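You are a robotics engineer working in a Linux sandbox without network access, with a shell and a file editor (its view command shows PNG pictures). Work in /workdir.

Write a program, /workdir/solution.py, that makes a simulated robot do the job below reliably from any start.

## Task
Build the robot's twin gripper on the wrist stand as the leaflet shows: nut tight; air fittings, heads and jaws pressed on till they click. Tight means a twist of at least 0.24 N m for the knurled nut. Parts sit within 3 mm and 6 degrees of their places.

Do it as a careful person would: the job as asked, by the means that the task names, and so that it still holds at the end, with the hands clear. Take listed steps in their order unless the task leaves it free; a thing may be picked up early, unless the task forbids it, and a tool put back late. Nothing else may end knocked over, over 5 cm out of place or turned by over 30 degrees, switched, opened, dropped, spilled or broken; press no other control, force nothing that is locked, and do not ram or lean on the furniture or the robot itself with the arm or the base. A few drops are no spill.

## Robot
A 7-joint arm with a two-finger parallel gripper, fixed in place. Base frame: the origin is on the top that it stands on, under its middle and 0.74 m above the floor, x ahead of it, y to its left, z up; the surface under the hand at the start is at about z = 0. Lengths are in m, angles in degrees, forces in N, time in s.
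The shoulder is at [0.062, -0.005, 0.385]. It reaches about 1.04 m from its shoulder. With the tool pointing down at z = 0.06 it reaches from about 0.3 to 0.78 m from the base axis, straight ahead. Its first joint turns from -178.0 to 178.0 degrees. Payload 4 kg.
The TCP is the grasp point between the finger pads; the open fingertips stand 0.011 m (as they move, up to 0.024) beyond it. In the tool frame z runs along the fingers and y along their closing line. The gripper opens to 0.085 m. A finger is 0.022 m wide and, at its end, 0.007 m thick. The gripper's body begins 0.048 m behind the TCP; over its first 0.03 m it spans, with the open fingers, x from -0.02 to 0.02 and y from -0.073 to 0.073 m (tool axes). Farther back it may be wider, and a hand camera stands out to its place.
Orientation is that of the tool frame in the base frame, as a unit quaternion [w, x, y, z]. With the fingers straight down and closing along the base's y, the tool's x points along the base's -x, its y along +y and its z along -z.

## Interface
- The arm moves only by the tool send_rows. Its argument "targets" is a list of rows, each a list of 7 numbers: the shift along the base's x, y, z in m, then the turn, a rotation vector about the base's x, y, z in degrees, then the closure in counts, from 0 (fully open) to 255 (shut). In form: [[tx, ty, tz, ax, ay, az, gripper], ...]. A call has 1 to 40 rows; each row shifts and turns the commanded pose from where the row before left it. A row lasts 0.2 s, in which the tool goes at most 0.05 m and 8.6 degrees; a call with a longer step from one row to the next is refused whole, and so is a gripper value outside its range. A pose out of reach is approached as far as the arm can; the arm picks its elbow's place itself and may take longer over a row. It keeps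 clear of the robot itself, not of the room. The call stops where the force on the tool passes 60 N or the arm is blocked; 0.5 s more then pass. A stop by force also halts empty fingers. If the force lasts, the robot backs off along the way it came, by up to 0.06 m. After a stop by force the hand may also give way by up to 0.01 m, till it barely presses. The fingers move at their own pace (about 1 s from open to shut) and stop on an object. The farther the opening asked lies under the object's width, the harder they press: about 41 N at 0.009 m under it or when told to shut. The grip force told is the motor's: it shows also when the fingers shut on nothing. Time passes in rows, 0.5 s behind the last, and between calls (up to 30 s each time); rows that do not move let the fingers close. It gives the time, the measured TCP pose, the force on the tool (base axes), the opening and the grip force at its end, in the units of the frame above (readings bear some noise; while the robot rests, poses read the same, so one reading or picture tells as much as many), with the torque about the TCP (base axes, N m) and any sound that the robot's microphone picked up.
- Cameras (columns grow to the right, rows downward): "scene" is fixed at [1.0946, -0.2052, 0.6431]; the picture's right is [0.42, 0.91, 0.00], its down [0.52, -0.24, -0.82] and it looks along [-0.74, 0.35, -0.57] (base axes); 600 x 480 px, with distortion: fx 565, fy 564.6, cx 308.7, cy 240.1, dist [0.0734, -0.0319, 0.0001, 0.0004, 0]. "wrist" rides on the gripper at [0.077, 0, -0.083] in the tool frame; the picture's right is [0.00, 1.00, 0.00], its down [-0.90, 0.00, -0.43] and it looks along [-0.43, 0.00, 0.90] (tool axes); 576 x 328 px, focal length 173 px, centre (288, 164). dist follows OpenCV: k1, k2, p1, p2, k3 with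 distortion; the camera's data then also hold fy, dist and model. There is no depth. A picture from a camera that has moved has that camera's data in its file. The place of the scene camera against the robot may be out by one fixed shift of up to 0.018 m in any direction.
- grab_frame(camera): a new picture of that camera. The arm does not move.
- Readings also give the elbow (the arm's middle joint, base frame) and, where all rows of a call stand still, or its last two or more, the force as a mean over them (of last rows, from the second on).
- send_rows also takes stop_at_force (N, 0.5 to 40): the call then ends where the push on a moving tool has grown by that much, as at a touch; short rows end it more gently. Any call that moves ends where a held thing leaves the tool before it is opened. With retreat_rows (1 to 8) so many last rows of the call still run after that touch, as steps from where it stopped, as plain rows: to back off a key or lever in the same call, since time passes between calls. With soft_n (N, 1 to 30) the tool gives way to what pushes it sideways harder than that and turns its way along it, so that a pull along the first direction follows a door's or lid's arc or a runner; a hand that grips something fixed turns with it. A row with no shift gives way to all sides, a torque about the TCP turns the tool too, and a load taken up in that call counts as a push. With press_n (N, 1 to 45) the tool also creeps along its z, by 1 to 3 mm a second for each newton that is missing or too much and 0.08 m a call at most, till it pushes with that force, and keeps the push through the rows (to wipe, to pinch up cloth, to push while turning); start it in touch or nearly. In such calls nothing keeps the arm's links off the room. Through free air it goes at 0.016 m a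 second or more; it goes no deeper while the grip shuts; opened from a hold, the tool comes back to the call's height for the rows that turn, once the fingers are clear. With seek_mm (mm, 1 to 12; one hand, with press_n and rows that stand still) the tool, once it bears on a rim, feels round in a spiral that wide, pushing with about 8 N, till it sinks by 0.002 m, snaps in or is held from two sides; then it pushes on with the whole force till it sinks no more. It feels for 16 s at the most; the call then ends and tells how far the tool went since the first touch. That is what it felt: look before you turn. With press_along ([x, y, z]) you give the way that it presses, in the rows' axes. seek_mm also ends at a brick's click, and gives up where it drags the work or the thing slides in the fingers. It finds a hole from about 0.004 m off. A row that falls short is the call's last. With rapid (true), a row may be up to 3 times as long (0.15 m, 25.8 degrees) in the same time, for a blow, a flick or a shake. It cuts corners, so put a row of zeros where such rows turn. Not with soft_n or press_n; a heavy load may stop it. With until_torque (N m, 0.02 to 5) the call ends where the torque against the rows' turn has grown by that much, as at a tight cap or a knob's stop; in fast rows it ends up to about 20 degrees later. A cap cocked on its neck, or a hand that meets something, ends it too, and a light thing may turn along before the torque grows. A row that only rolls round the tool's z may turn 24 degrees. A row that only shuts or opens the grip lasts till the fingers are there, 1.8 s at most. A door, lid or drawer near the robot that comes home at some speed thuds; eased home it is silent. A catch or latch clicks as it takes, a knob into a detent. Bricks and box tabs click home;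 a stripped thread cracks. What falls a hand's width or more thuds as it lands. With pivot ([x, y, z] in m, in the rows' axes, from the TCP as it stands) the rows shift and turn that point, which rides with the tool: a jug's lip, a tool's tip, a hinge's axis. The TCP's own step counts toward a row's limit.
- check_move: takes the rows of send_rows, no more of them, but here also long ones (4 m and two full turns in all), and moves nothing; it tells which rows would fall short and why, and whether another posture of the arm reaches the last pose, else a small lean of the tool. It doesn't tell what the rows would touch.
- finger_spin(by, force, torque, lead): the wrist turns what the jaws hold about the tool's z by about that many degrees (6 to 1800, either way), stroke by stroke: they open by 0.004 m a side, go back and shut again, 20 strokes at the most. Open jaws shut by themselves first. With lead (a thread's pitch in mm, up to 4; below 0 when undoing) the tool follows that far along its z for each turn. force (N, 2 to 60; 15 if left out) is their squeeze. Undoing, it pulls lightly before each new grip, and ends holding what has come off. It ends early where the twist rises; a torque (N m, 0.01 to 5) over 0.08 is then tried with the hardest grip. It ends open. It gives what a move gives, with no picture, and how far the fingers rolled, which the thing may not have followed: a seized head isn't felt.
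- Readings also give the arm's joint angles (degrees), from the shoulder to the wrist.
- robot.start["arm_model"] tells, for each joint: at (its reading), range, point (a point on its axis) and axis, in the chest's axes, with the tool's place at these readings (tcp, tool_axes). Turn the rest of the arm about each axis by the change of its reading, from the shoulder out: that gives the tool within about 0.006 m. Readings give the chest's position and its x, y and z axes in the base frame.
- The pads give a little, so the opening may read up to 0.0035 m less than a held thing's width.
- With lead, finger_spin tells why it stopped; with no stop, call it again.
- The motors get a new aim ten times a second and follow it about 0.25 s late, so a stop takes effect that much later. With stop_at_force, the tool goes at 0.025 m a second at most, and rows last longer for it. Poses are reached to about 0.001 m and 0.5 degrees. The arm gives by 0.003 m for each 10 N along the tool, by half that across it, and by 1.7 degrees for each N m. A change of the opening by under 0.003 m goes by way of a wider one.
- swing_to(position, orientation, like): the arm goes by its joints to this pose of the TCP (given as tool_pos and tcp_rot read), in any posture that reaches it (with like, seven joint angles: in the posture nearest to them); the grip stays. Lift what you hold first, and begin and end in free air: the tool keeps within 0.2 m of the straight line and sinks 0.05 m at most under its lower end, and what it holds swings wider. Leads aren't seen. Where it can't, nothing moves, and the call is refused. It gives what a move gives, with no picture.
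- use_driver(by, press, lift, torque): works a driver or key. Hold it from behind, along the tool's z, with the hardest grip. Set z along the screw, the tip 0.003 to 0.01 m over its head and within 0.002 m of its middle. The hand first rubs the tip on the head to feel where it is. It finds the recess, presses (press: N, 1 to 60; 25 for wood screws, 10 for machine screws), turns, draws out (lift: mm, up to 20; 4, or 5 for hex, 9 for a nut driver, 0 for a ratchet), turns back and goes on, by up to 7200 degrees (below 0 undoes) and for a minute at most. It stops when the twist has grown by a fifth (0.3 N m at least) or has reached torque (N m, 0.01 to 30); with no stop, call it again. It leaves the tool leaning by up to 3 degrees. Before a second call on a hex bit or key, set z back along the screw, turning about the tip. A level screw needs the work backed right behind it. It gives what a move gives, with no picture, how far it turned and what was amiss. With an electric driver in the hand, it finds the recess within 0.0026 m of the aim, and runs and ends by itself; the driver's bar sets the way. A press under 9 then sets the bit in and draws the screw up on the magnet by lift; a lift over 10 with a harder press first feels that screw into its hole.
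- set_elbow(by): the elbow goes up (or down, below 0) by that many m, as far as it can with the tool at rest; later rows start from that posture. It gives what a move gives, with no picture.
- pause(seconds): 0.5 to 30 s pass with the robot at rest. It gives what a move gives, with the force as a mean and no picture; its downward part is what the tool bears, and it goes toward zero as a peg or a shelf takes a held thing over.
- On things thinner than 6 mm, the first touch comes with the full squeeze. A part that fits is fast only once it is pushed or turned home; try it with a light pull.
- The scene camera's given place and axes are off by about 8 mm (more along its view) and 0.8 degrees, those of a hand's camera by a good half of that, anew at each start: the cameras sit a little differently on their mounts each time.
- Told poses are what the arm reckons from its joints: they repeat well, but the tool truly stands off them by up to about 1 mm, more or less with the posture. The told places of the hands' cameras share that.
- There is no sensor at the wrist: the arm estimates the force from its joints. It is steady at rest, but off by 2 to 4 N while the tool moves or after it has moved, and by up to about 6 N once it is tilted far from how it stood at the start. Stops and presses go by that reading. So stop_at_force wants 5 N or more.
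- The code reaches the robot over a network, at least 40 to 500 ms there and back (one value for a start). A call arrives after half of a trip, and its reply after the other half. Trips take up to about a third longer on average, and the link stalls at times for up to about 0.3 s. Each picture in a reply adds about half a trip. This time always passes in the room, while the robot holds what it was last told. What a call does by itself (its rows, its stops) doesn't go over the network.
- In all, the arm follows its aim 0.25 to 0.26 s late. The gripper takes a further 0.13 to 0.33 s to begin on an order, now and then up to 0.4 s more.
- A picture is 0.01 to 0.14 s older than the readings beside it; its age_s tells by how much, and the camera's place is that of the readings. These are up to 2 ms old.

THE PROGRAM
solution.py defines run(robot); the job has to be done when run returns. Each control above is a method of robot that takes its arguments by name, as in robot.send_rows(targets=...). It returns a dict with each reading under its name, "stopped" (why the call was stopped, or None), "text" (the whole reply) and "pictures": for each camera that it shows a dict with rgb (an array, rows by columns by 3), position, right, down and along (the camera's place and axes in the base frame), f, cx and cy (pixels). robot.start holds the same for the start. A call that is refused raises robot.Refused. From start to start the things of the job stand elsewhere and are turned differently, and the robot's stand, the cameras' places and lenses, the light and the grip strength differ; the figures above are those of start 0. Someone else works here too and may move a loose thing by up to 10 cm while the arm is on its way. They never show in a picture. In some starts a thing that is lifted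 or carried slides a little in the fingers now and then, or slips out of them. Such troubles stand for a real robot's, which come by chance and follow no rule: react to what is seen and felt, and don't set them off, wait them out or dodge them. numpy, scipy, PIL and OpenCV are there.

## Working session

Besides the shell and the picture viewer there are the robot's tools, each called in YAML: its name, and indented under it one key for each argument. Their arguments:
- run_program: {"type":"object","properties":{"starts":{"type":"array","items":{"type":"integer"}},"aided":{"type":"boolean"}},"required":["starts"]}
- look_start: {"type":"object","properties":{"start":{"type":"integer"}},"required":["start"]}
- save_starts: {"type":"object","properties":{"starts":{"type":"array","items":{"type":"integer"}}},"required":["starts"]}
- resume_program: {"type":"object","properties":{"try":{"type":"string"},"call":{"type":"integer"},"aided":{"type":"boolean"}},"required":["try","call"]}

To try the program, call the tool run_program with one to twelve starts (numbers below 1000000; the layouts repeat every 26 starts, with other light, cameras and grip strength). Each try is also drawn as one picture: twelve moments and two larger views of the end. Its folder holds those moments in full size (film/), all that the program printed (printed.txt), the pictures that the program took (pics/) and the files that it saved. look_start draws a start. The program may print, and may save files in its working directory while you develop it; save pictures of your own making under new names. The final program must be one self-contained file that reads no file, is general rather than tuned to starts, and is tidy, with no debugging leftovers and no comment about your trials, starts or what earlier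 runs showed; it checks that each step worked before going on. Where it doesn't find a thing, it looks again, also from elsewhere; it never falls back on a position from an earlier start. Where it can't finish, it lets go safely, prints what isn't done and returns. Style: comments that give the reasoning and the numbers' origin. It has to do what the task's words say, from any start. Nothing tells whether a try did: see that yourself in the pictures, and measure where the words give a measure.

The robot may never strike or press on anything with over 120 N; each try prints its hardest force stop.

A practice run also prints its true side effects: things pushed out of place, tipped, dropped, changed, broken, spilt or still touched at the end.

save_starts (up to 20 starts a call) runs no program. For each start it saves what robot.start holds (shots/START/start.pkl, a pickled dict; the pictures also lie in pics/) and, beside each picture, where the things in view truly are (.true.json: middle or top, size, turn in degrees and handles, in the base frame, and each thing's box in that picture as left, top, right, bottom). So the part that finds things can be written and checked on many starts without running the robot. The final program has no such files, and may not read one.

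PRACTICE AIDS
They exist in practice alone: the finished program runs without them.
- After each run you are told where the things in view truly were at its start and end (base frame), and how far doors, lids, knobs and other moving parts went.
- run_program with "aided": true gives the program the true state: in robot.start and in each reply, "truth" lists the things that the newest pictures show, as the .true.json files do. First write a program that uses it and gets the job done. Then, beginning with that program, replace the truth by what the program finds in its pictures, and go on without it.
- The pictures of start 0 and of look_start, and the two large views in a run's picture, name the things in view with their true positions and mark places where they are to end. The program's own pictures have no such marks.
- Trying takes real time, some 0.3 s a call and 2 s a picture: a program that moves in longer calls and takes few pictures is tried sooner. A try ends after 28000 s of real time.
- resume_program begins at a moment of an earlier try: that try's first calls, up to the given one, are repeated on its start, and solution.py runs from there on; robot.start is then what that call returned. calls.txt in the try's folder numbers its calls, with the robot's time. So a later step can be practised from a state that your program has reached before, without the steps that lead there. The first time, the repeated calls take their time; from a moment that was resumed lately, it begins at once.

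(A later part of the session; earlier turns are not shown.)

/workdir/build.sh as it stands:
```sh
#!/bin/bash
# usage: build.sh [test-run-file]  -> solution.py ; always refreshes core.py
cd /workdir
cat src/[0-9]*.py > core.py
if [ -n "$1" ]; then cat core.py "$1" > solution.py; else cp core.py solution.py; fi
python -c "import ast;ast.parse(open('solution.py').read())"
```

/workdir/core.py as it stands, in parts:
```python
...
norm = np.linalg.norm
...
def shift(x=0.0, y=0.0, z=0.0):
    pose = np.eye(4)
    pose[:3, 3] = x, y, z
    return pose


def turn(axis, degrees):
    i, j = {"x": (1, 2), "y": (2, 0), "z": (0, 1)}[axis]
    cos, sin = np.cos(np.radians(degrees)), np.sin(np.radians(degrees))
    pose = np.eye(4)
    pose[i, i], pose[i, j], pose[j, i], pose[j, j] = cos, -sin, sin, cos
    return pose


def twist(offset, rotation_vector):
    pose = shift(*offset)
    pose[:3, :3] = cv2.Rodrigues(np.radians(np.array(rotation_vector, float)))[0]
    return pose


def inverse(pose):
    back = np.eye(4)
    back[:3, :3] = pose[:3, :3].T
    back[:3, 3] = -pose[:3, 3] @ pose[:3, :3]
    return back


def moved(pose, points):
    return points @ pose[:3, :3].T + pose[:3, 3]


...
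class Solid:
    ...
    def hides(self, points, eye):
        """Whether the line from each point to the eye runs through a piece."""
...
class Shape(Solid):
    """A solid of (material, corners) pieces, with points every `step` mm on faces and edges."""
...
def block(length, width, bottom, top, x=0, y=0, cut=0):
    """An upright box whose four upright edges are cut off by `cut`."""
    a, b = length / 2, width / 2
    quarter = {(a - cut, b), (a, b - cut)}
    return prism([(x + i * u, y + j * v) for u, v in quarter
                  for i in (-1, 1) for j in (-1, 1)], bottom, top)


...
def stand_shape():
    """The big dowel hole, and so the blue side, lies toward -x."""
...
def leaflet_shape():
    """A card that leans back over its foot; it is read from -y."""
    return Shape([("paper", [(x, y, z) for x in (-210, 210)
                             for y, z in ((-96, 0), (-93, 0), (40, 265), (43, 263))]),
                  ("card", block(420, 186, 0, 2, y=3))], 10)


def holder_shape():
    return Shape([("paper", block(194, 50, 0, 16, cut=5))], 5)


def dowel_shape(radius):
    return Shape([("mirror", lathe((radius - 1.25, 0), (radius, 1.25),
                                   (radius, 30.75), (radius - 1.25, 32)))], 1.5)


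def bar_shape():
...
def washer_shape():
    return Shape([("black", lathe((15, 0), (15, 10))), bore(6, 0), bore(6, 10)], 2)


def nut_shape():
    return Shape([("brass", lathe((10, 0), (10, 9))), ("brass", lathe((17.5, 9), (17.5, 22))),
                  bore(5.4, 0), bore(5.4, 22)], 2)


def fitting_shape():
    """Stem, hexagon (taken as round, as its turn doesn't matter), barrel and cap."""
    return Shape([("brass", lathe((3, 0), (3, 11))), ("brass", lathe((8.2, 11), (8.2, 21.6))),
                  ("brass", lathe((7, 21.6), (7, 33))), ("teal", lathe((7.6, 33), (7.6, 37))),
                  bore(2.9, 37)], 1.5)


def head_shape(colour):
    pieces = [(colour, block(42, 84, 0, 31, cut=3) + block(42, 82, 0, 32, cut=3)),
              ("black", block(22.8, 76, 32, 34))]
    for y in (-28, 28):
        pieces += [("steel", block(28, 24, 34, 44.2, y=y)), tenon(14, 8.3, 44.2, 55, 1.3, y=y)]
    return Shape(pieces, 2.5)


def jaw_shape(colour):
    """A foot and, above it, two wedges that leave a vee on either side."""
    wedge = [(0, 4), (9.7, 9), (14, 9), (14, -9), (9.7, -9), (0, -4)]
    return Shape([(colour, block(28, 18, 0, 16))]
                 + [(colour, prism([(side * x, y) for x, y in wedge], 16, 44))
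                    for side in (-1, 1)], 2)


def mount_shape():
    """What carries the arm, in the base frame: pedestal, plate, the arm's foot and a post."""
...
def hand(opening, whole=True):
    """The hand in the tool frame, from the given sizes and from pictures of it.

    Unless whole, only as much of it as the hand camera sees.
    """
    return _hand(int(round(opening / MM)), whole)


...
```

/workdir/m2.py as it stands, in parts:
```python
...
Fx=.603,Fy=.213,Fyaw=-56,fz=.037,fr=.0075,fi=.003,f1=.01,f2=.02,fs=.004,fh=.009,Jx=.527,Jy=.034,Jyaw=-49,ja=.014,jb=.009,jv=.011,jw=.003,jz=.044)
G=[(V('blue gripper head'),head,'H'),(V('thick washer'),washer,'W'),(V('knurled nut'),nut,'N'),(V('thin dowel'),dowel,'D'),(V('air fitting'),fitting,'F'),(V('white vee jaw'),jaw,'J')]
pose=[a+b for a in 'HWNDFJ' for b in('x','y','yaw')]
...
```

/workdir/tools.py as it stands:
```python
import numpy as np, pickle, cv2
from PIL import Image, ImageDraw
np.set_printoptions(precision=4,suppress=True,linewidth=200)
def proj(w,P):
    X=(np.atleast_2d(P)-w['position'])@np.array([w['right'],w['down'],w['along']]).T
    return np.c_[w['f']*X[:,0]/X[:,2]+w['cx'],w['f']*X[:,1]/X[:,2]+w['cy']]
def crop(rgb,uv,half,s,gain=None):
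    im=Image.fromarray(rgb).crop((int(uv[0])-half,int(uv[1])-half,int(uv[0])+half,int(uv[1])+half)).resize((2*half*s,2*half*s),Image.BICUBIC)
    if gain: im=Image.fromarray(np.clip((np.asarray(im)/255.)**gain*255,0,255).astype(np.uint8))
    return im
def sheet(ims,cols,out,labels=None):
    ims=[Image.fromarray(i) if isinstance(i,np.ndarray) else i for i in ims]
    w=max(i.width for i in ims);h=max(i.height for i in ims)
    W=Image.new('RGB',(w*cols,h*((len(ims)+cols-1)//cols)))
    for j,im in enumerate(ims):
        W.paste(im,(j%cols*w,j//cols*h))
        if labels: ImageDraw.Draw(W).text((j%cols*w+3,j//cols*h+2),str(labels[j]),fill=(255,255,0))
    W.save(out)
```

View /workdir/runs/013_start114/film.png

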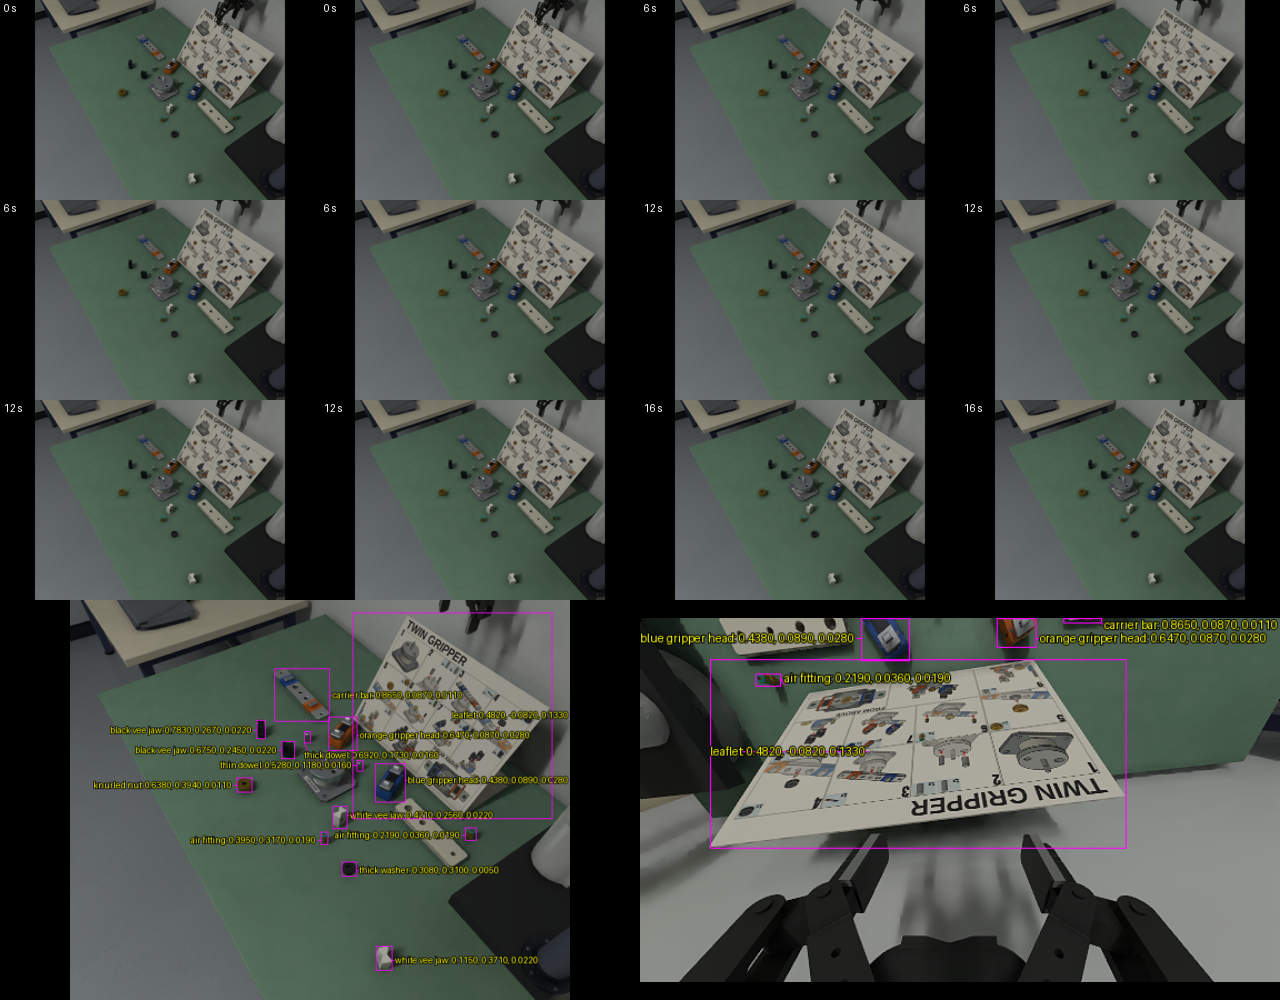

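```bash
cd /workdir; cat runs/013_start114/calls.txt | cut -c1-250; cat > /tmp/a.py <<'E'
import sys,time; sys.path.insert(0,'/workdir')
from tools import *
ims=[]
for s in (114,113,107):
  L=pickle.load(open(f'runs/013_start{s}/log.pkl','rb'))
  for l in L:
    print(l['pose'][:3,3],l['q']); ims.append(((l['pic']['rgb']/255.)**.7*255).astype('u1'))
sheet(ims,4,'v/a.png')
E
python /tmp/a.py
```

```text
1 1.9 s send_rows
2 3.8 s set_elbow
3 3.9 s grab_frame
4 6.1 s send_rows
5 7.7 s set_elbow
6 7.8 s grab_frame
7 9.7 s send_rows
8 12.1 s set_elbow
9 12.2 s grab_frame
10 15.4 s send_rows
11 15.5 s grab_frame
[ 0.5297 -0.1214  0.3298] [-6.6, 27.5, 12.6, 85.2, -6.2, 68.0, -129.5]
[ 0.5299 -0.1212  0.3298] [-26.6, 29.0, -18.9, 84.2, 9.8, 68.4, -53.2]
[ 0.5293 -0.1211  0.3315] [-23.1, 28.0, -13.9, 84.6, 7.7, 68.0, 5.9]
[ 0.5317 -0.1149  0.3416] [-43.8, 35.7, -53.2, 83.8, 31.0, 74.2, 71.5]
[0.1068 0.4586 0.3306] [73.7, 25.6, -15.4, 89.0, 7.1, 66.6, 128.5]
[0.107  0.4585 0.3302] [83.8, 24.6, -0.3, 89.4, 0.2, 66.3, 45.2]
[0.1069 0.4585 0.3301] [83.3, 24.5, -0.8, 89.6, 0.1, 66.0, -44.7]
[0.1069 0.4587 0.3308] [84.3, 24.3, 0.5, 89.7, -0.2, 66.0, -134.9]
[ 0.3026 -0.3829  0.33  ] [-52.5, 23.4, 7.6, 91.4, -3.3, 65.4, -131.9]
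[ 0.3031 -0.3834  0.3301] [-74.0, 25.6, -24.0, 90.6, 11.1, 66.0, -55.1]
[ 0.3028 -0.3828  0.3296] [-71.3, 25.1, -19.8, 90.6, 9.1, 65.9, 36.7]
[ 0.3026 -0.3831  0.3298] [-97.4, 41.8, -70.9, 89.6, 40.0, 77.7, 99.8]
```

View /workdir/v/a.png

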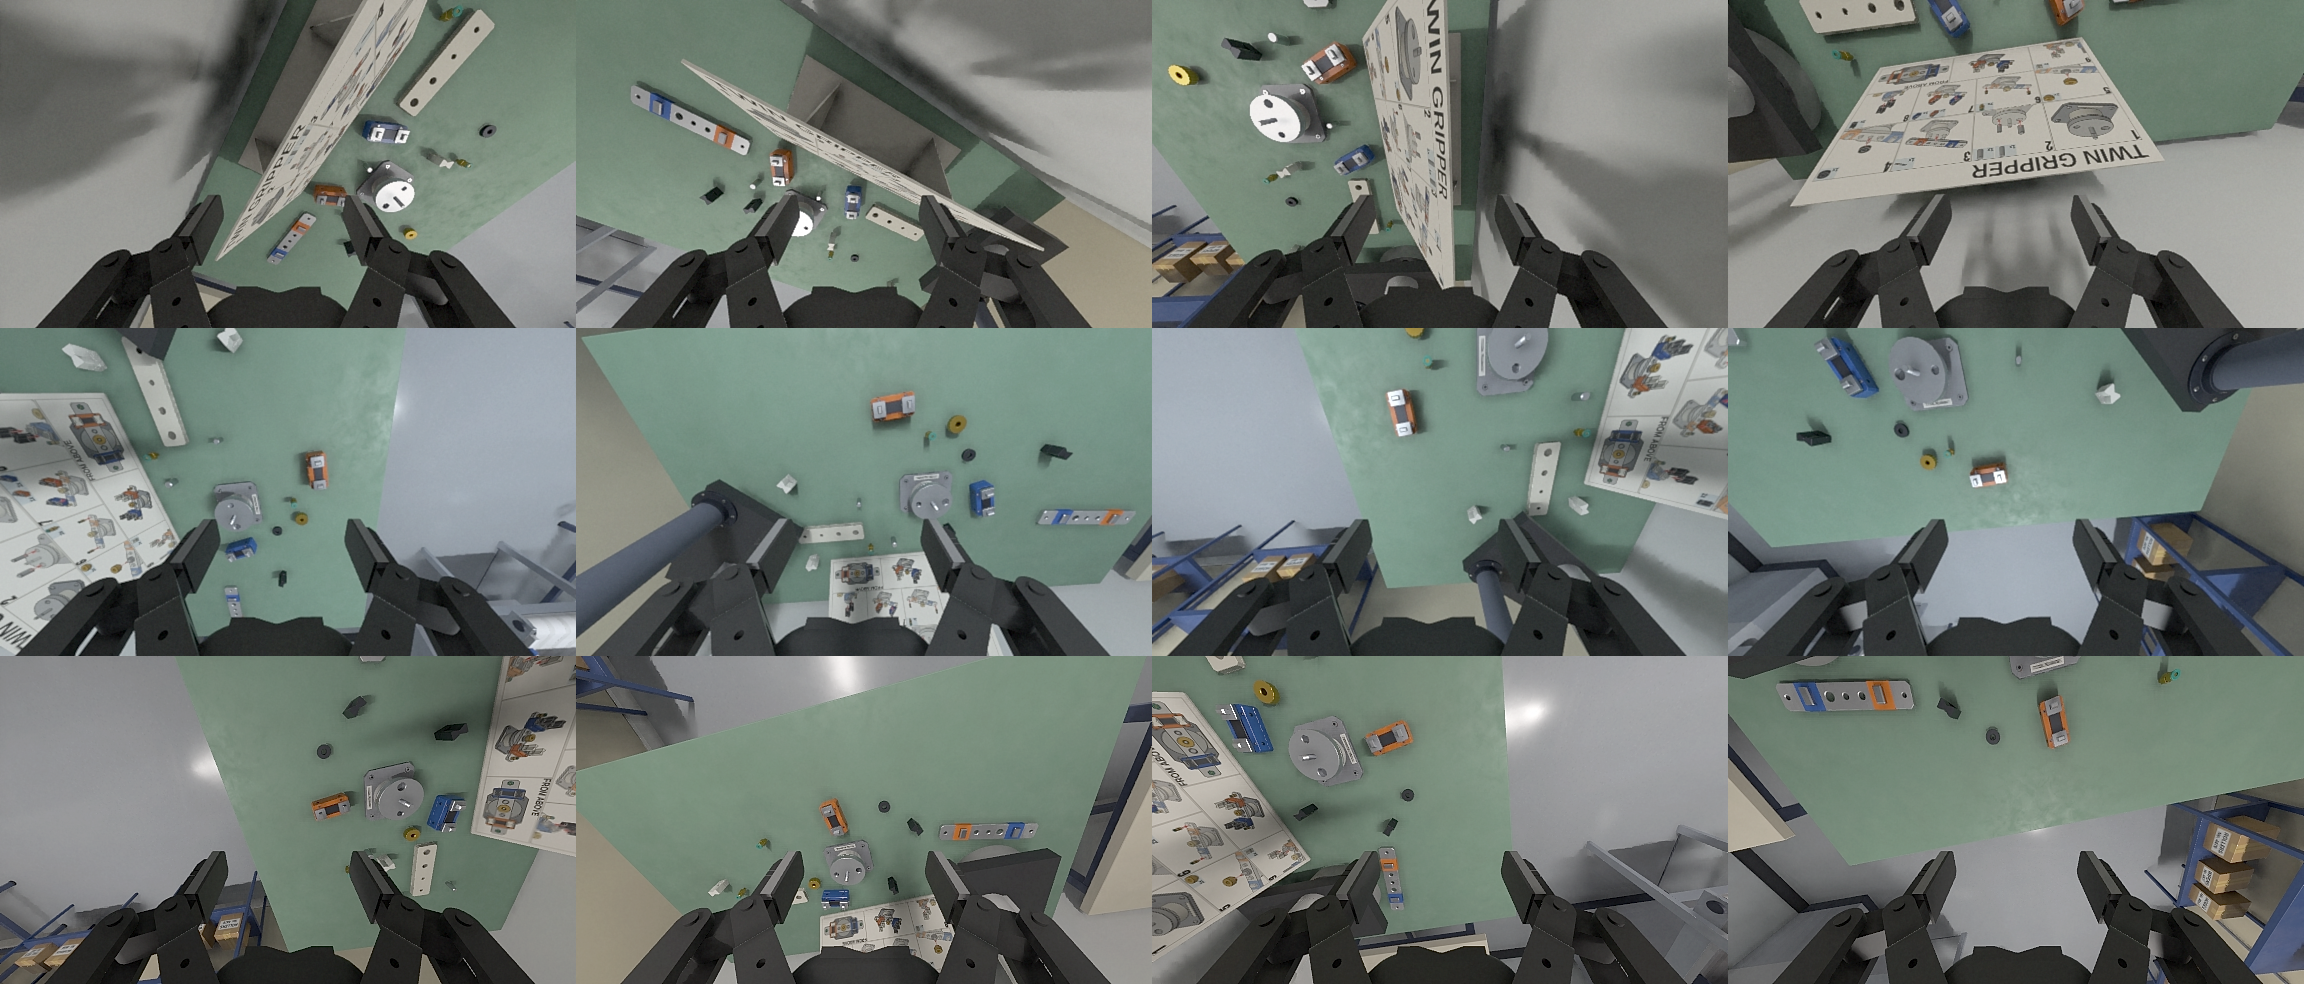

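```bash
cd /workdir
cat > src/30_vision.py <<'E'
# ---------------------------------------------------------------- pictures

# The hand camera as the task gives it; it is tilted by 25.5 degrees toward the fingers.
CAMERA_MOUNT = shift(0.077, 0, -0.084) @ turn("y", -25.5) @ turn("z", 90)


class Camera:
    """Where the hand camera sits on the tool; calibrated anew at each start."""

    def __init__(self):
        self.mount = CAMERA_MOUNT


class View:
    """A picture of the hand camera, with the tool's pose and opening at that moment."""

    def __init__(self, picture, camera, tool, opening):
        self.camera, self.tool, self.opening = camera, tool, opening
        self.focal = picture["f"]
        self.centre = np.array([picture["cx"], picture["cy"]]) - 0.5   # as an array index
        self.size = np.array(picture["rgb"].shape[1::-1])
        self.image = cv2.GaussianBlur(picture["rgb"].astype(np.float32), (0, 0), 0.6)
        self.colours, self.brightness = colour_bins(self.image)
        self.fingers = np.zeros(self.colours.shape, np.uint8)
        self.paint(self.fingers, hand(opening, whole=False), tool)

    @property
    def pose(self):
        return self.tool @ self.camera.mount

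    def pixels(self, points):
        """Where points in the camera's frame show; those behind it land far outside."""
        return self.focal * points[..., :2] / np.maximum(points[..., 2:], 1e-4) + self.centre

    def locate(self, points):
        """Row and column of points in the base frame, and whether they are in the picture."""
        pixels = np.rint(self.pixels(moved(inverse(self.pose), points))).astype(int)
        kept = np.clip(pixels, 2, self.size - 3)
        return (kept[..., 1], kept[..., 0]), (pixels == kept).all(-1)

    def paint(self, mask, solid, pose):
        """Marks the pixels that a solid covers."""
        to_camera = inverse(self.pose) @ pose
        for hull in solid.hulls:
            corners = moved(to_camera, hull.points)
            if corners[:, 2].min() < 0.01:
                # Cut off what is behind the camera, along lines between the corners.
                steps = np.linspace(0, 1, 12)[:, None, None, None]
                corners = (corners + steps * (corners[:, None] - corners)).reshape(-1, 3)
                corners = corners[corners[:, 2] > 0.01]
            if len(corners):
                outline = cv2.convexHull(np.rint(self.pixels(corners)).astype(np.int32))
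                cv2.fillConvexPoly(mask, outline, 1)

    def find_edges(self, pixels, normals, reach):
        """The offset along each normal to the best edge within reach, and its contrast."""
        offsets = np.arange(-reach - 1, reach + 1.01, 0.25)
        lines = pixels[:, None] + offsets[:, None] * normals[:, None]
        sideways = normals[:, None, ::-1] * [-0.7, 0.7]
        profiles = sum(cv2.remap(self.image, (lines + k * sideways).astype(np.float32), None,
                                 cv2.INTER_CUBIC) for k in (-1, 0, 1)) / 3
        slope = norm(profiles[:, 4:] - profiles[:, :-4], axis=2) / self.brightness
        before, here, after = slope[:, :-2], slope[:, 1:-1], slope[:, 2:]
        offsets = offsets[3:-3]
        merit = here * ((here > before) & (here >= after)) * np.exp(-(offsets / reach) ** 2)
        best = np.arange(len(pixels)), merit.argmax(1)
        bend = np.minimum(before[best] - 2 * here[best] + after[best], -1e-9)
        offset = offsets[best[1]] + 0.125 * (before[best] - after[best]) / bend
        contrast = here[best] * (merit[best] > 0)
        return offset * (contrast > 0), contrast


@dataclass
class Sighting:
    """A shape in a view. `place` turns the unknowns into its pose in the camera's frame."""
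    view: View
    shape: Shape
    place: callable
    others: list        # (solid, pose in the base frame) of all that may hide it

    def edge_points(self, unknowns):
        """Indices of the shape's edge points that should show in the picture."""
        place = self.place(unknowns)
        shown = self.shape.outline(inverse(place)[:3, 3])
        points = moved(place, self.shape.edges[shown])
        pixels = self.view.pixels(points)
        free = ((pixels > 4) & (pixels < self.view.size - 5)).all(1)
        fingers = hand(self.view.opening, whole=False), self.view.tool
        sight = place[:3, :3] @ self.shape.middle + place[:3, 3]
        for solid, pose in self.others + [fingers]:
            back = inverse(pose) @ self.view.pose
            middle = moved(inverse(back), solid.middle)
            nearest = np.clip(middle @ sight / (sight @ sight), 0, 1) * sight
            if free.any() and norm(middle - nearest) < solid.radius + self.shape.radius:
                free[free] = ~solid.hides(moved(back, points[free]), back[:3, 3])
        return shown[free]


def fit_edges(sightings, spread, reaches):
    """Finds the unknowns that lay the shapes' edges on those in the pictures.

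    The unknowns start at 0 and are expected within `spread`. Each round looks for edges
    within the next of `reaches` (pixels). Returns the unknowns and the share of the
    shapes' edges that the pictures bear out.
    """
    spread = np.array(spread, float)
    scaled, borne_out = np.zeros(len(spread)), 0.0
    for reach in reaches:
        slopes, misses, weights, total = [], [], [], 1e-9
        for sighting in sightings:
            unknowns, view, shape = scaled * spread, sighting.view, sighting.shape
            shown = sighting.edge_points(unknowns)
            if len(shown) == 0:
                continue
            points, place = shape.edges[shown], sighting.place(unknowns)
            pixels = view.pixels(moved(place, points))
            runs = view.pixels(moved(place, points + shape.runs[shown])) - pixels
            lengths = norm(runs, axis=1) + 1e-9
            normals = runs[:, ::-1] * [-1, 1] / lengths[:, None]
            miss, contrast = view.find_edges(pixels, normals, reach)
            # Points nearer than 2 pixels tell the same; grain alone gives a contrast of 0.03.
            share = np.minimum(lengths / 2, 1)
            weights.append(share * np.clip((contrast - 0.035) / 0.1, 0, 1))
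            total += share.sum()
            misses.append(miss)
            slopes.append(np.column_stack([
                ((view.pixels(moved(sighting.place(unknowns + step), points)) - pixels)
                 * normals).sum(1) * 100 for step in np.diag(spread / 100)]))
        if not misses:
            return scaled * spread, 0.0
        slope, miss, weight = map(np.concatenate, (slopes, misses, weights))
        change, noise = np.zeros(len(spread)), max(reach / 4, 0.4)
        for _ in range(6):
            # Cauchy weights: shadows and chamfers give edges that aren't in the shapes.
            trust = weight / (noise ** 2 + (miss - slope @ change) ** 2) / 4
            change = np.linalg.solve((slope.T * trust) @ slope + np.eye(len(spread)),
                                     (slope.T * trust) @ miss - scaled)
        scaled = scaled + change
        borne_out = (np.minimum(3 * weight, 1) * (weight > 0)
                     * (np.abs(miss - slope @ change) < 0.8)).sum() / total
    return scaled * spread, borne_out


E
cat > src/15_tmp.py <<'E'
MATERIALS=dict.fromkeys('table steel mirror hole black white paper card brass teal blue orange'.split())
def colour_bins(image):
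    r,g,b=np.moveaxis(image,2,0)
    m=(g>1.12*r)&(g>1.03*b)&(g>20)
    return np.zeros(image.shape[:2],np.uint16),float(np.median(g[m]))
E
python - <<'E'
import re
s=open('src/30_vision.py').read()
s=s.replace('''            weights.append(share * np.clip((contrast - 0.035) / 0.1, 0, 1))
            total += share.sum()
''','''            shares.append(share)
            contrasts.append(contrast)
''').replace("slopes, misses, weights, total = [], [], [], 1e-9","slopes, misses, shares, contrasts = [], [], [], []")
s=s.replace('''        slope, miss, weight = map(np.concatenate, (slopes, misses, weights))
''','''        slope, miss, share, contrast = map(np.concatenate, (slopes, misses, shares, contrasts))
        weight = share * np.clip((contrast - 0.035) / 0.1, 0, 1)
''').replace('''        borne_out = (np.minimum(3 * weight, 1) * (weight > 0)
                     * (np.abs(miss - slope @ change) < 0.8)).sum() / total
''','''        met = (contrast > 0.05) & (np.abs(miss - slope @ change) < 0.8)
        borne_out = share[met].sum() / share.sum()
''')
open('src/30_vision.py','w').write(s)
E
./build.sh
cat > dev.py <<'E'
from tools import *
import core
from core import *
import glob,time
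SH={'thick dowel':dowel_shape(8),'thin dowel':dowel_shape(6),'carrier bar':bar_shape(),'thick washer':washer_shape(),'knurled nut':nut_shape(),'air fitting':fitting_shape(),
'blue gripper head':head_shape('blue'),'orange gripper head':head_shape('orange'),'black vee jaw':jaw_shape('black'),'white vee jaw':jaw_shape('white'),'leaflet':leaflet_shape(),'dowel holder':holder_shape(),'stand':stand_shape()}
MOUNT=mount_shape()
def tpose(t): return shift(t['centre'][0],t['centre'][1],t['foot_top_z'][0])@turn('z',t['yaw'])
def truths(L):
    out=[]
    for l in L:
        for t in l['truth'] or []:
            if not any(o['name']==t['name'] and norm(np.array(o['centre'])-t['centre'])<0.004 for o in out): out.append(t)
    return out
def overlay(view,items,scale=2,gamma=.6):
    im=Image.fromarray(((view.image/255.).clip(0,1)**gamma*255).astype('u1'));im=im.resize((im.width*scale,im.height*scale),Image.BICUBIC);D=ImageDraw.Draw(im)
    for i,(sh,T) in enumerate(items):
        s=Sighting(view,sh,lambda x:inverse(view.pose)@T,[o for j,o in enumerate(items) if j!=i])
        k=s.edge_points(None)
        for u in (view.pixels(moved(s.place(0),sh.edges[k]))+.5)*scale: D.point([u[0],u[1]],fill=(255,0,0))
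    return im
E
cat > /tmp/a.py <<'E'
import sys; sys.path.insert(0,'/workdir')
from dev import *
print(CAMERA_MOUNT)
ims=[];out={}
for f in sorted(glob.glob('runs/013_*/log.pkl')):
    L=pickle.load(open(f,'rb')); cam=Camera(); V=[View(l['pic'],cam,l['pose'],l['width']) for l in L]
    items=[(SH[t['name']],tpose(t)) for t in truths(L)]
    mount=lambda x:CAMERA_MOUNT@twist(x[:3],x[3:])
    S=[Sighting(v,sh,lambda x,v=v,T=T:inverse(v.tool@mount(x))@T,[o for o in items if o[1] is not T]+[(MOUNT,np.eye(4))]) for v in V for sh,T in items if sh is not SH['leaflet']]
    t=time.time();x,q=fit_edges(S,[.004]*3+[.6]*3,(6,4,3,2,1.5));cam.mount=mount(x)
    print(f,(x[:3]*1000).round(1),x[3:].round(2),round(q,2),round(time.time()-t,1)); out[f]=cam.mount
    if f[13:17] in('t113','t114'): ims+=[overlay(v,items) for v in V[:2]]
pickle.dump(out,open('v/mounts.pkl','wb'))
sheet(ims,2,'v/a.png')
E
python /tmp/a.py
```

```text
[[ 0.     -0.9026 -0.4305  0.077 ]
 [ 1.      0.      0.      0.    ]
 [ 0.     -0.4305  0.9026 -0.084 ]
 [ 0.      0.      0.      1.    ]]
runs/013_start104/log.pkl [4.9 0.6 1.8] [ 0.05 -0.18 -0.5 ] 0.76 0.6
runs/013_start105/log.pkl [-2.5 -4.2  1.6] [ 0.12  0.2  -0.41] 0.8 0.5
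runs/013_start106/log.pkl [-5.7  4.6  6.6] [ 0.59  0.03 -0.06] 0.73 0.6
runs/013_start107/log.pkl [ 0.2  0.1 -0.6] [ 0.11 -0.05  0.04] 0.83 0.5
runs/013_start108/log.pkl [-0.8  2.9  0.6] [ 0.3  -0.52 -0.07] 0.77 0.5
runs/013_start109/log.pkl [-4.8  1.2 -8.5] [ 0.23  0.65 -0.32] 0.77 0.6
runs/013_start110/log.pkl [-2.1  0.2  1.2] [ 0.21 -0.36 -0.5 ] 0.83 0.6
runs/013_start111/log.pkl [-4.4 -5.9  5. ] [ 0.09 -0.23  0.43] 0.82 0.6
runs/013_start112/log.pkl [-2.9 -0.6  4. ] [-0.04  0.02 -0.43] 0.77 0.6
runs/013_start113/log.pkl [3.5 2.8 1.9] [-0.46  0.11  0.02] 0.73 0.5
runs/013_start114/log.pkl [ 4.   0.1 -2.3] [ 0.15 -0.11 -0.16] 0.82 0.5
runs/013_start116/log.pkl [-0.1 -0.4  5.3] [-0.22  0.15  0.23] 0.83 0.6
```

View /workdir/v/a.png

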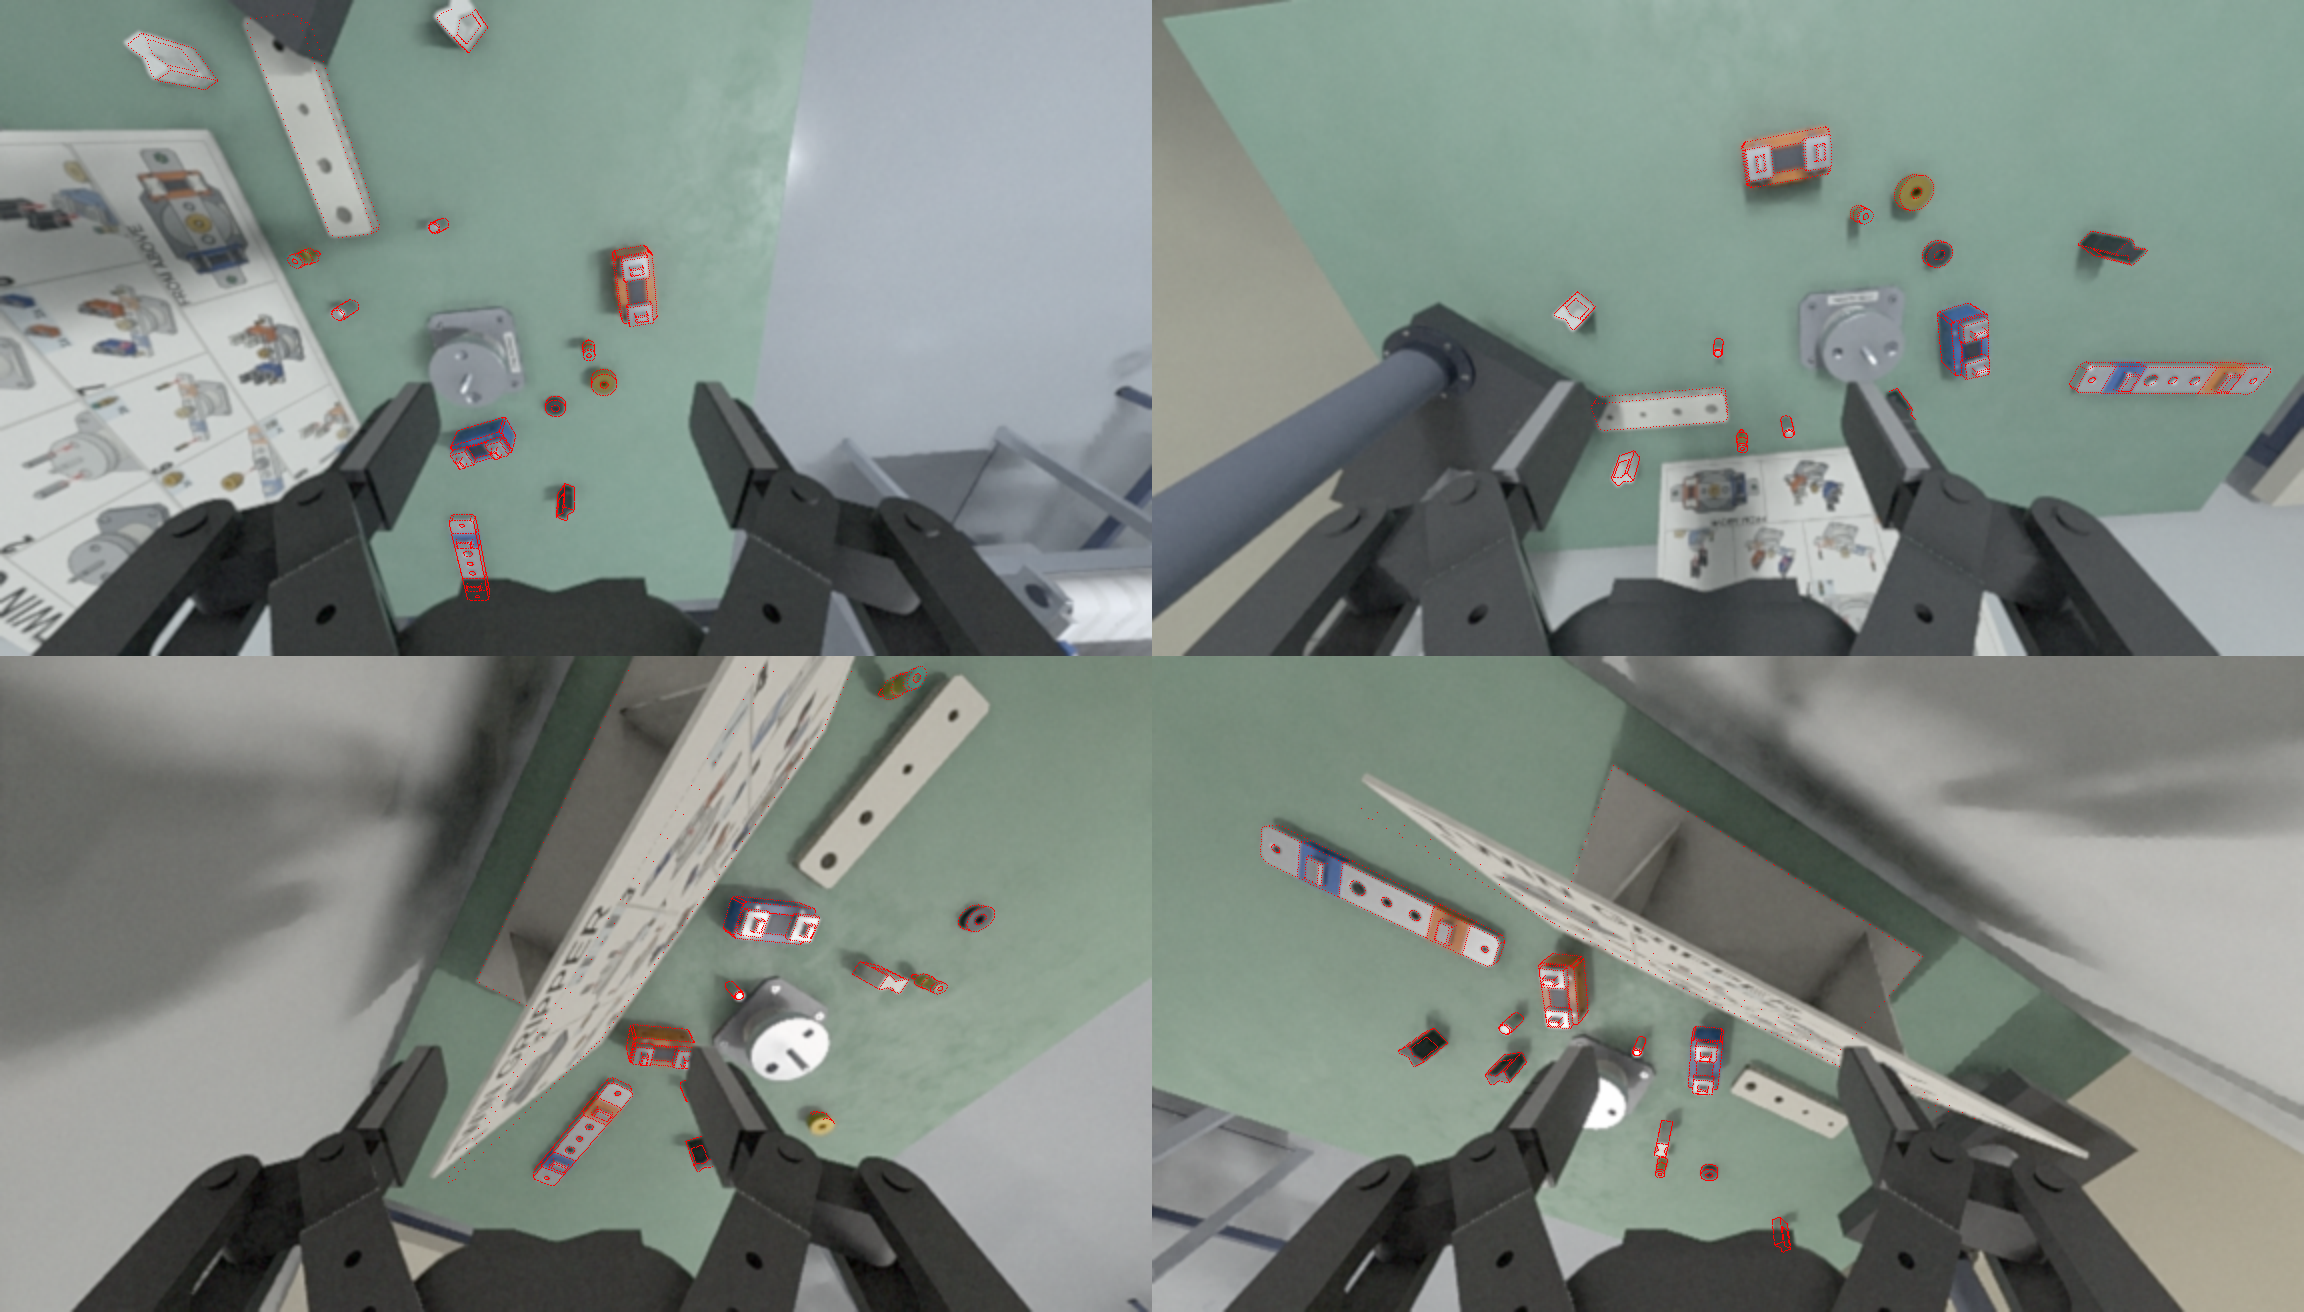

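```bash
cd /workdir && cat > /tmp/a.py <<'E'
import sys; sys.path.insert(0,'/workdir')
from dev import *
M=pickle.load(open('v/mounts.pkl','rb'))
for yt in (44,48,52,56):
  sh=Shape([("paper", [(x, y, z) for x in (-210, 210) for y, z in ((-96, 2), (-92, 0), (yt, 265), (yt+4, 263))]),("card", block(420, 186, 0, 3, y=3))], 10)
  r=[]
  for f in M:
    L=pickle.load(open(f,'rb')); ts=[t for t in truths(L) if t['name']=='leaflet']
    if not ts: continue
    cam=Camera();cam.mount=M[f]; V=[View(l['pic'],cam,l['pose'],l['width']) for l in L];T=tpose(ts[0])
    x,q=fit_edges([Sighting(v,sh,lambda x,v=v:inverse(v.pose)@T@shift(x[0],x[1])@turn('z',x[2]),[(MOUNT,np.eye(4))]) for v in V],[.005,.005,1],(8,5,3,2))
    r.append((*(x*[1000,1000,1]).round(1).tolist(),round(float(q),2)))
  print(yt,r)
E
python /tmp/a.py
cat > col.py <<'E'
from dev import *
M=pickle.load(open('v/mounts.pkl','rb'))
names=list(MATERIALS); data={}
def feats(v):
    lg=np.log(v.image+6); return np.dstack([lg[...,0]-lg[...,1],lg[...,2]-lg[...,1],lg.mean(2)])
def table_col(v):
    F=feats(v); m=(F[...,0]<-0.12)&(F[...,0]+F[...,1]<-0.25)&(v.image[...,1]>20)&(F[...,1]<0.05)
    return np.median(F[m],0)
for f in M:
    L=pickle.load(open(f,'rb')); cam=Camera();cam.mount=M[f]; items=[(SH[t['name']],tpose(t)) for t in truths(L)]
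    cs=[]
    for l in L:
        v=View(l['pic'],cam,l['pose'],l['width']); c=table_col(v); F=feats(v)-c; cs.append(c)
        mask=v.fingers.copy()
        for sh,T in items+[(MOUNT,np.eye(4))]: v.paint(mask,sh,T)
        for sh,T in items:
            eye=moved(inverse(T),v.pose[:3,3]); d=eye-sh.skin; dist=norm(d,axis=1); cos=(d*sh.normals).sum(1)/dist
            k=np.flatnonzero(cos>0.1); k=k[~sh.hides(sh.skin[k],eye)]; P=moved(T,sh.skin[k]); ok=np.ones(len(k),bool)
            for o,To in items+[(MOUNT,np.eye(4)),(hand(v.opening,False),v.tool)]:
                if To is not T: ok&=~o.hides(moved(inverse(To),P),moved(inverse(To),v.pose[:3,3]))
            rc,ins=v.locate(P); ok&=ins&(rc[0]<270)
            ok&=np.random.rand(len(k))<cos[k]
            for m in set(sh.materials):
                for up in (0,1):
                    s=ok&(sh.materials[k]==m)&((sh.normals[k,2]>.5)==up)
                    data.setdefault((names[m],up),[]).append(F[rc][s])
        if len(items)>10:
            ring=(cv2.dilate(sum(mask*0+1 for _ in [0])*0+np.uint8([[0]]),None) if 0 else None)
            m2=np.zeros_like(mask)
            for sh,T in items:
                if sh is not SH['leaflet']: v.paint(m2,sh,T)
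            ring=(cv2.dilate(m2,np.ones((17,17)))>0)&(cv2.dilate(mask,np.ones((5,5)))==0); ring[270:]=0
            data.setdefault(('table',1),[]).append(F[ring][::3])
    print(f,np.array(cs).round(2).tolist())
data={k:np.vstack(v) for k,v in data.items()}
pickle.dump(data,open('v/col.pkl','wb'))
ims=[];lab=[]
for k,d in sorted(data.items()):
    if len(d)<20: continue
    print(k,len(d),np.median(d,0).round(2),((np.percentile(d,84,0)-np.percentile(d,16,0))/2).round(2))
    a=np.histogram2d(d[:,1],d[:,0],200,[[-1.2,1.2],[-.6,1.8]])[0]; b=np.histogram2d(-d[:,2],d[:,0],200,[[-1.5,2],[-.6,1.8]])[0]
    im=np.hstack([np.log1p(x)/np.log1p(x.max()) for x in(a,b)]); im=np.dstack([im]*3); im[100,:200,0]=1; im[:,50,0]=1; im[:,250,0]=1; im[85,200:,0]=1; im[:,0,2]=1
    ims.append((im*255).astype('u1'));lab.append(k)
sheet(ims,4,'v/a.png',lab)
E
python col.py
```

```text
44 [(-1.6, -1.5, -0.3, 0.66), (0.6, -1.4, 0.2, 0.64), (0.0, 1.5, 0.4, 0.89), (0.3, 0.5, 0.1, 0.87), (0.1, 0.3, 0.1, 0.51), (-0.5, 1.6, 0.3, 0.82)]
48 [(-1.2, -1.9, -0.3, 0.63), (0.9, -1.4, 0.3, 0.73), (0.3, 1.4, 0.4, 0.89), (0.3, 0.4, 0.1, 0.89), (0.3, 0.8, 0.3, 0.49), (-0.5, 1.6, 0.3, 0.86)]
52 [(-0.2, -2.1, -0.5, 0.65), (1.3, -1.2, 0.5, 0.73), (0.7, 1.4, 0.4, 0.8), (0.4, 0.4, 0.1, 0.93), (-0.1, 0.2, 0.3, 0.59), (-0.2, 1.5, 0.3, 0.82)]
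56 [(0.1, -2.6, -0.5, 0.65), (1.4, -2.1, 0.2, 0.77), (1.2, 1.4, 0.3, 0.82), (0.7, 0.2, 0.1, 0.84), (0.1, -2.5, 0.2, 0.6), (-0.0, 1.3, 0.3, 0.76)]
runs/013_start104/log.pkl [[-0.23000000417232513, -0.17000000178813934, 4.650000095367432], [-0.23000000417232513, -0.1599999964237213, 4.690000057220459], [-0.23000000417232513, -0.17000000178813934, 4.800000190734863], [-0.23000000417232513, -0.17000000178813934, 4.710000038146973]]
runs/013_start105/log.pkl [[-0.1899999976158142, -0.1599999964237213, 4.429999828338623], [-0.20000000298023224, -0.17000000178813934, 4.46999979019165], [-0.18000000715255737, -0.1599999964237213, 4.510000228881836], [-0.20000000298023224, -0.17000000178813934, 4.420000076293945]]
runs/013_start106/log.pkl [[-0.20000000298023224, -0.14000000059604645, 4.670000076293945], [-0.2199999988079071, -0.15000000596046448, 4.440000057220459], [-0.20000000298023224, -0.14000000059604645, 4.619999885559082], [-0.2199999988079071, -0.15000000596046448, 4.489999771118164]]
runs/013_start107/log.pkl [[-0.20999999344348907, -0.17000000178813934, 4.440000057220459], [-0.20999999344348907, -0.17000000178813934, 4.619999885559082], [-0.20999999344348907, -0.17000000178813934, 4.570000171661377], [-0.20999999344348907, -0.17000000178813934, 4.579999923706055]]
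runs/013_start108/log.pkl [[-0.2199999988079071, -0.15000000596046448, 4.619999885559082], [-0.23000000417232513, -0.15000000596046448, 4.539999961853027], [-0.2199999988079071, -0.15000000596046448, 4.480000019073486], [-0.2199999988079071, -0.15000000596046448, 4.559999942779541]]
runs/013_start109/log.pkl [[-0.27000001072883606, -0.10999999940395355, 4.550000190734863], [-0.27000001072883606, -0.10999999940395355, 4.630000114440918], [-0.27000001072883606, -0.10999999940395355, 4.579999923706055], [-0.27000001072883606, -0.10999999940395355, 4.679999828338623]]
runs/013_start110/log.pkl [[-0.20999999344348907, -0.1599999964237213, 4.579999923706055], [-0.20000000298023224, -0.15000000596046448, 4.619999885559082], [-0.20000000298023224, -0.1599999964237213, 4.559999942779541], [-0.1899999976158142, -0.15000000596046448, 4.699999809265137]]
runs/013_start111/log.pkl [[-0.1899999976158142, -0.17000000178813934, 4.53000020980835], [-0.20000000298023224, -0.17000000178813934, 4.46999979019165], [-0.1899999976158142, -0.17000000178813934, 4.480000019073486], [-0.20000000298023224, -0.17000000178813934, 4.519999980926514]]
runs/013_start112/log.pkl [[-0.3400000035762787, -0.10999999940395355, 4.429999828338623], [-0.33000001311302185, -0.10999999940395355, 4.539999961853027], [-0.3400000035762787, -0.11999999731779099, 4.460000038146973], [-0.3400000035762787, -0.10999999940395355, 4.480000019073486]]
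runs/013_start113/log.pkl [[-0.2800000011920929, -0.11999999731779099, 4.659999847412109], [-0.2800000011920929, -0.11999999731779099, 4.690000057220459], [-0.27000001072883606, -0.11999999731779099, 4.679999828338623], [-0.2800000011920929, -0.11999999731779099, 4.679999828338623]]
runs/013_start114/log.pkl [[-0.1899999976158142, -0.17000000178813934, 4.539999961853027], [-0.20999999344348907, -0.17000000178813934, 4.510000228881836], [-0.1899999976158142, -0.1599999964237213, 4.559999942779541], [-0.2199999988079071, -0.18000000715255737, 4.429999828338623]]
runs/013_start116/log.pkl [[-0.20999999344348907, -0.1899999976158142, 4.429999828338623], [-0.20000000298023224, -0.1899999976158142, 4.610000133514404], [-0.20999999344348907, -0.1899999976158142, 4.510000228881836], [-0.20999999344348907, -0.20000000298023224, 4.440000057220459]]
('black', 0) 14141 [-0.02  0.05 -1.39] [0.08 0.07 0.51]
('black', 1) 16677 [ 0.16  0.2  -0.79] [0.08 0.08 0.43]
('blue', 0) 7930 [-0.27  0.62 -0.74] [0.14 0.19 0.3 ]
('blue', 1) 9019 [-0.09  0.62 -0.41] [0.16 0.19 0.29]
('brass', 0) 7704 [ 0.18 -0.47 -0.65] [0.11 0.32 0.27]
('brass', 1) 7559 [ 0.41 -0.68 -0.36] [0.08 0.22 0.14]
('card', 1) 1801 [ 0.23  0.08 -0.34] [0.02 0.02 0.51]
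('hole', 1) 3559 [ 0.18  0.12 -0.76] [0.2  0.38 0.61]
('mirror', 0) 6115 [-0.    0.02 -0.4 ] [0.06 0.04 0.18]
('mirror', 1) 3772 [0.17 0.13 0.06] [0.04 0.04 0.2 ]
('orange', 0) 7340 [ 0.72 -0.48 -0.65] [0.21 0.29 0.35]
('orange', 1) 8999 [ 0.74 -0.29 -0.23] [0.18 0.28 0.27]
('paper', 0) 11299 [0.24 0.1  0.39] [0.02 0.02 0.34]
('paper', 1) 7301 [0.25 0.07 0.48] [0.01 0.01 0.1 ]
('steel', 0) 9587 [ 0.16  0.14 -0.32] [0.15 0.15 0.35]
('steel', 1) 30767 [0.21 0.17 0.13] [0.02 0.02 0.31]
('table', 1) 127959 [ 0.    0.   -0.08] [0.02 0.01 0.17]
('teal', 0) 895 [-0.09 -0.11 -0.33] [0.15 0.14 0.23]
('teal', 1) 3827 [-0.26  0.01 -0.15] [0.14 0.03 0.14]
('white', 0) 9215 [0.19 0.08 0.03] [0.04 0.03 0.29]
('white', 1) 5982 [0.22 0.11 0.59] [0.02 0.01 0.16]
```

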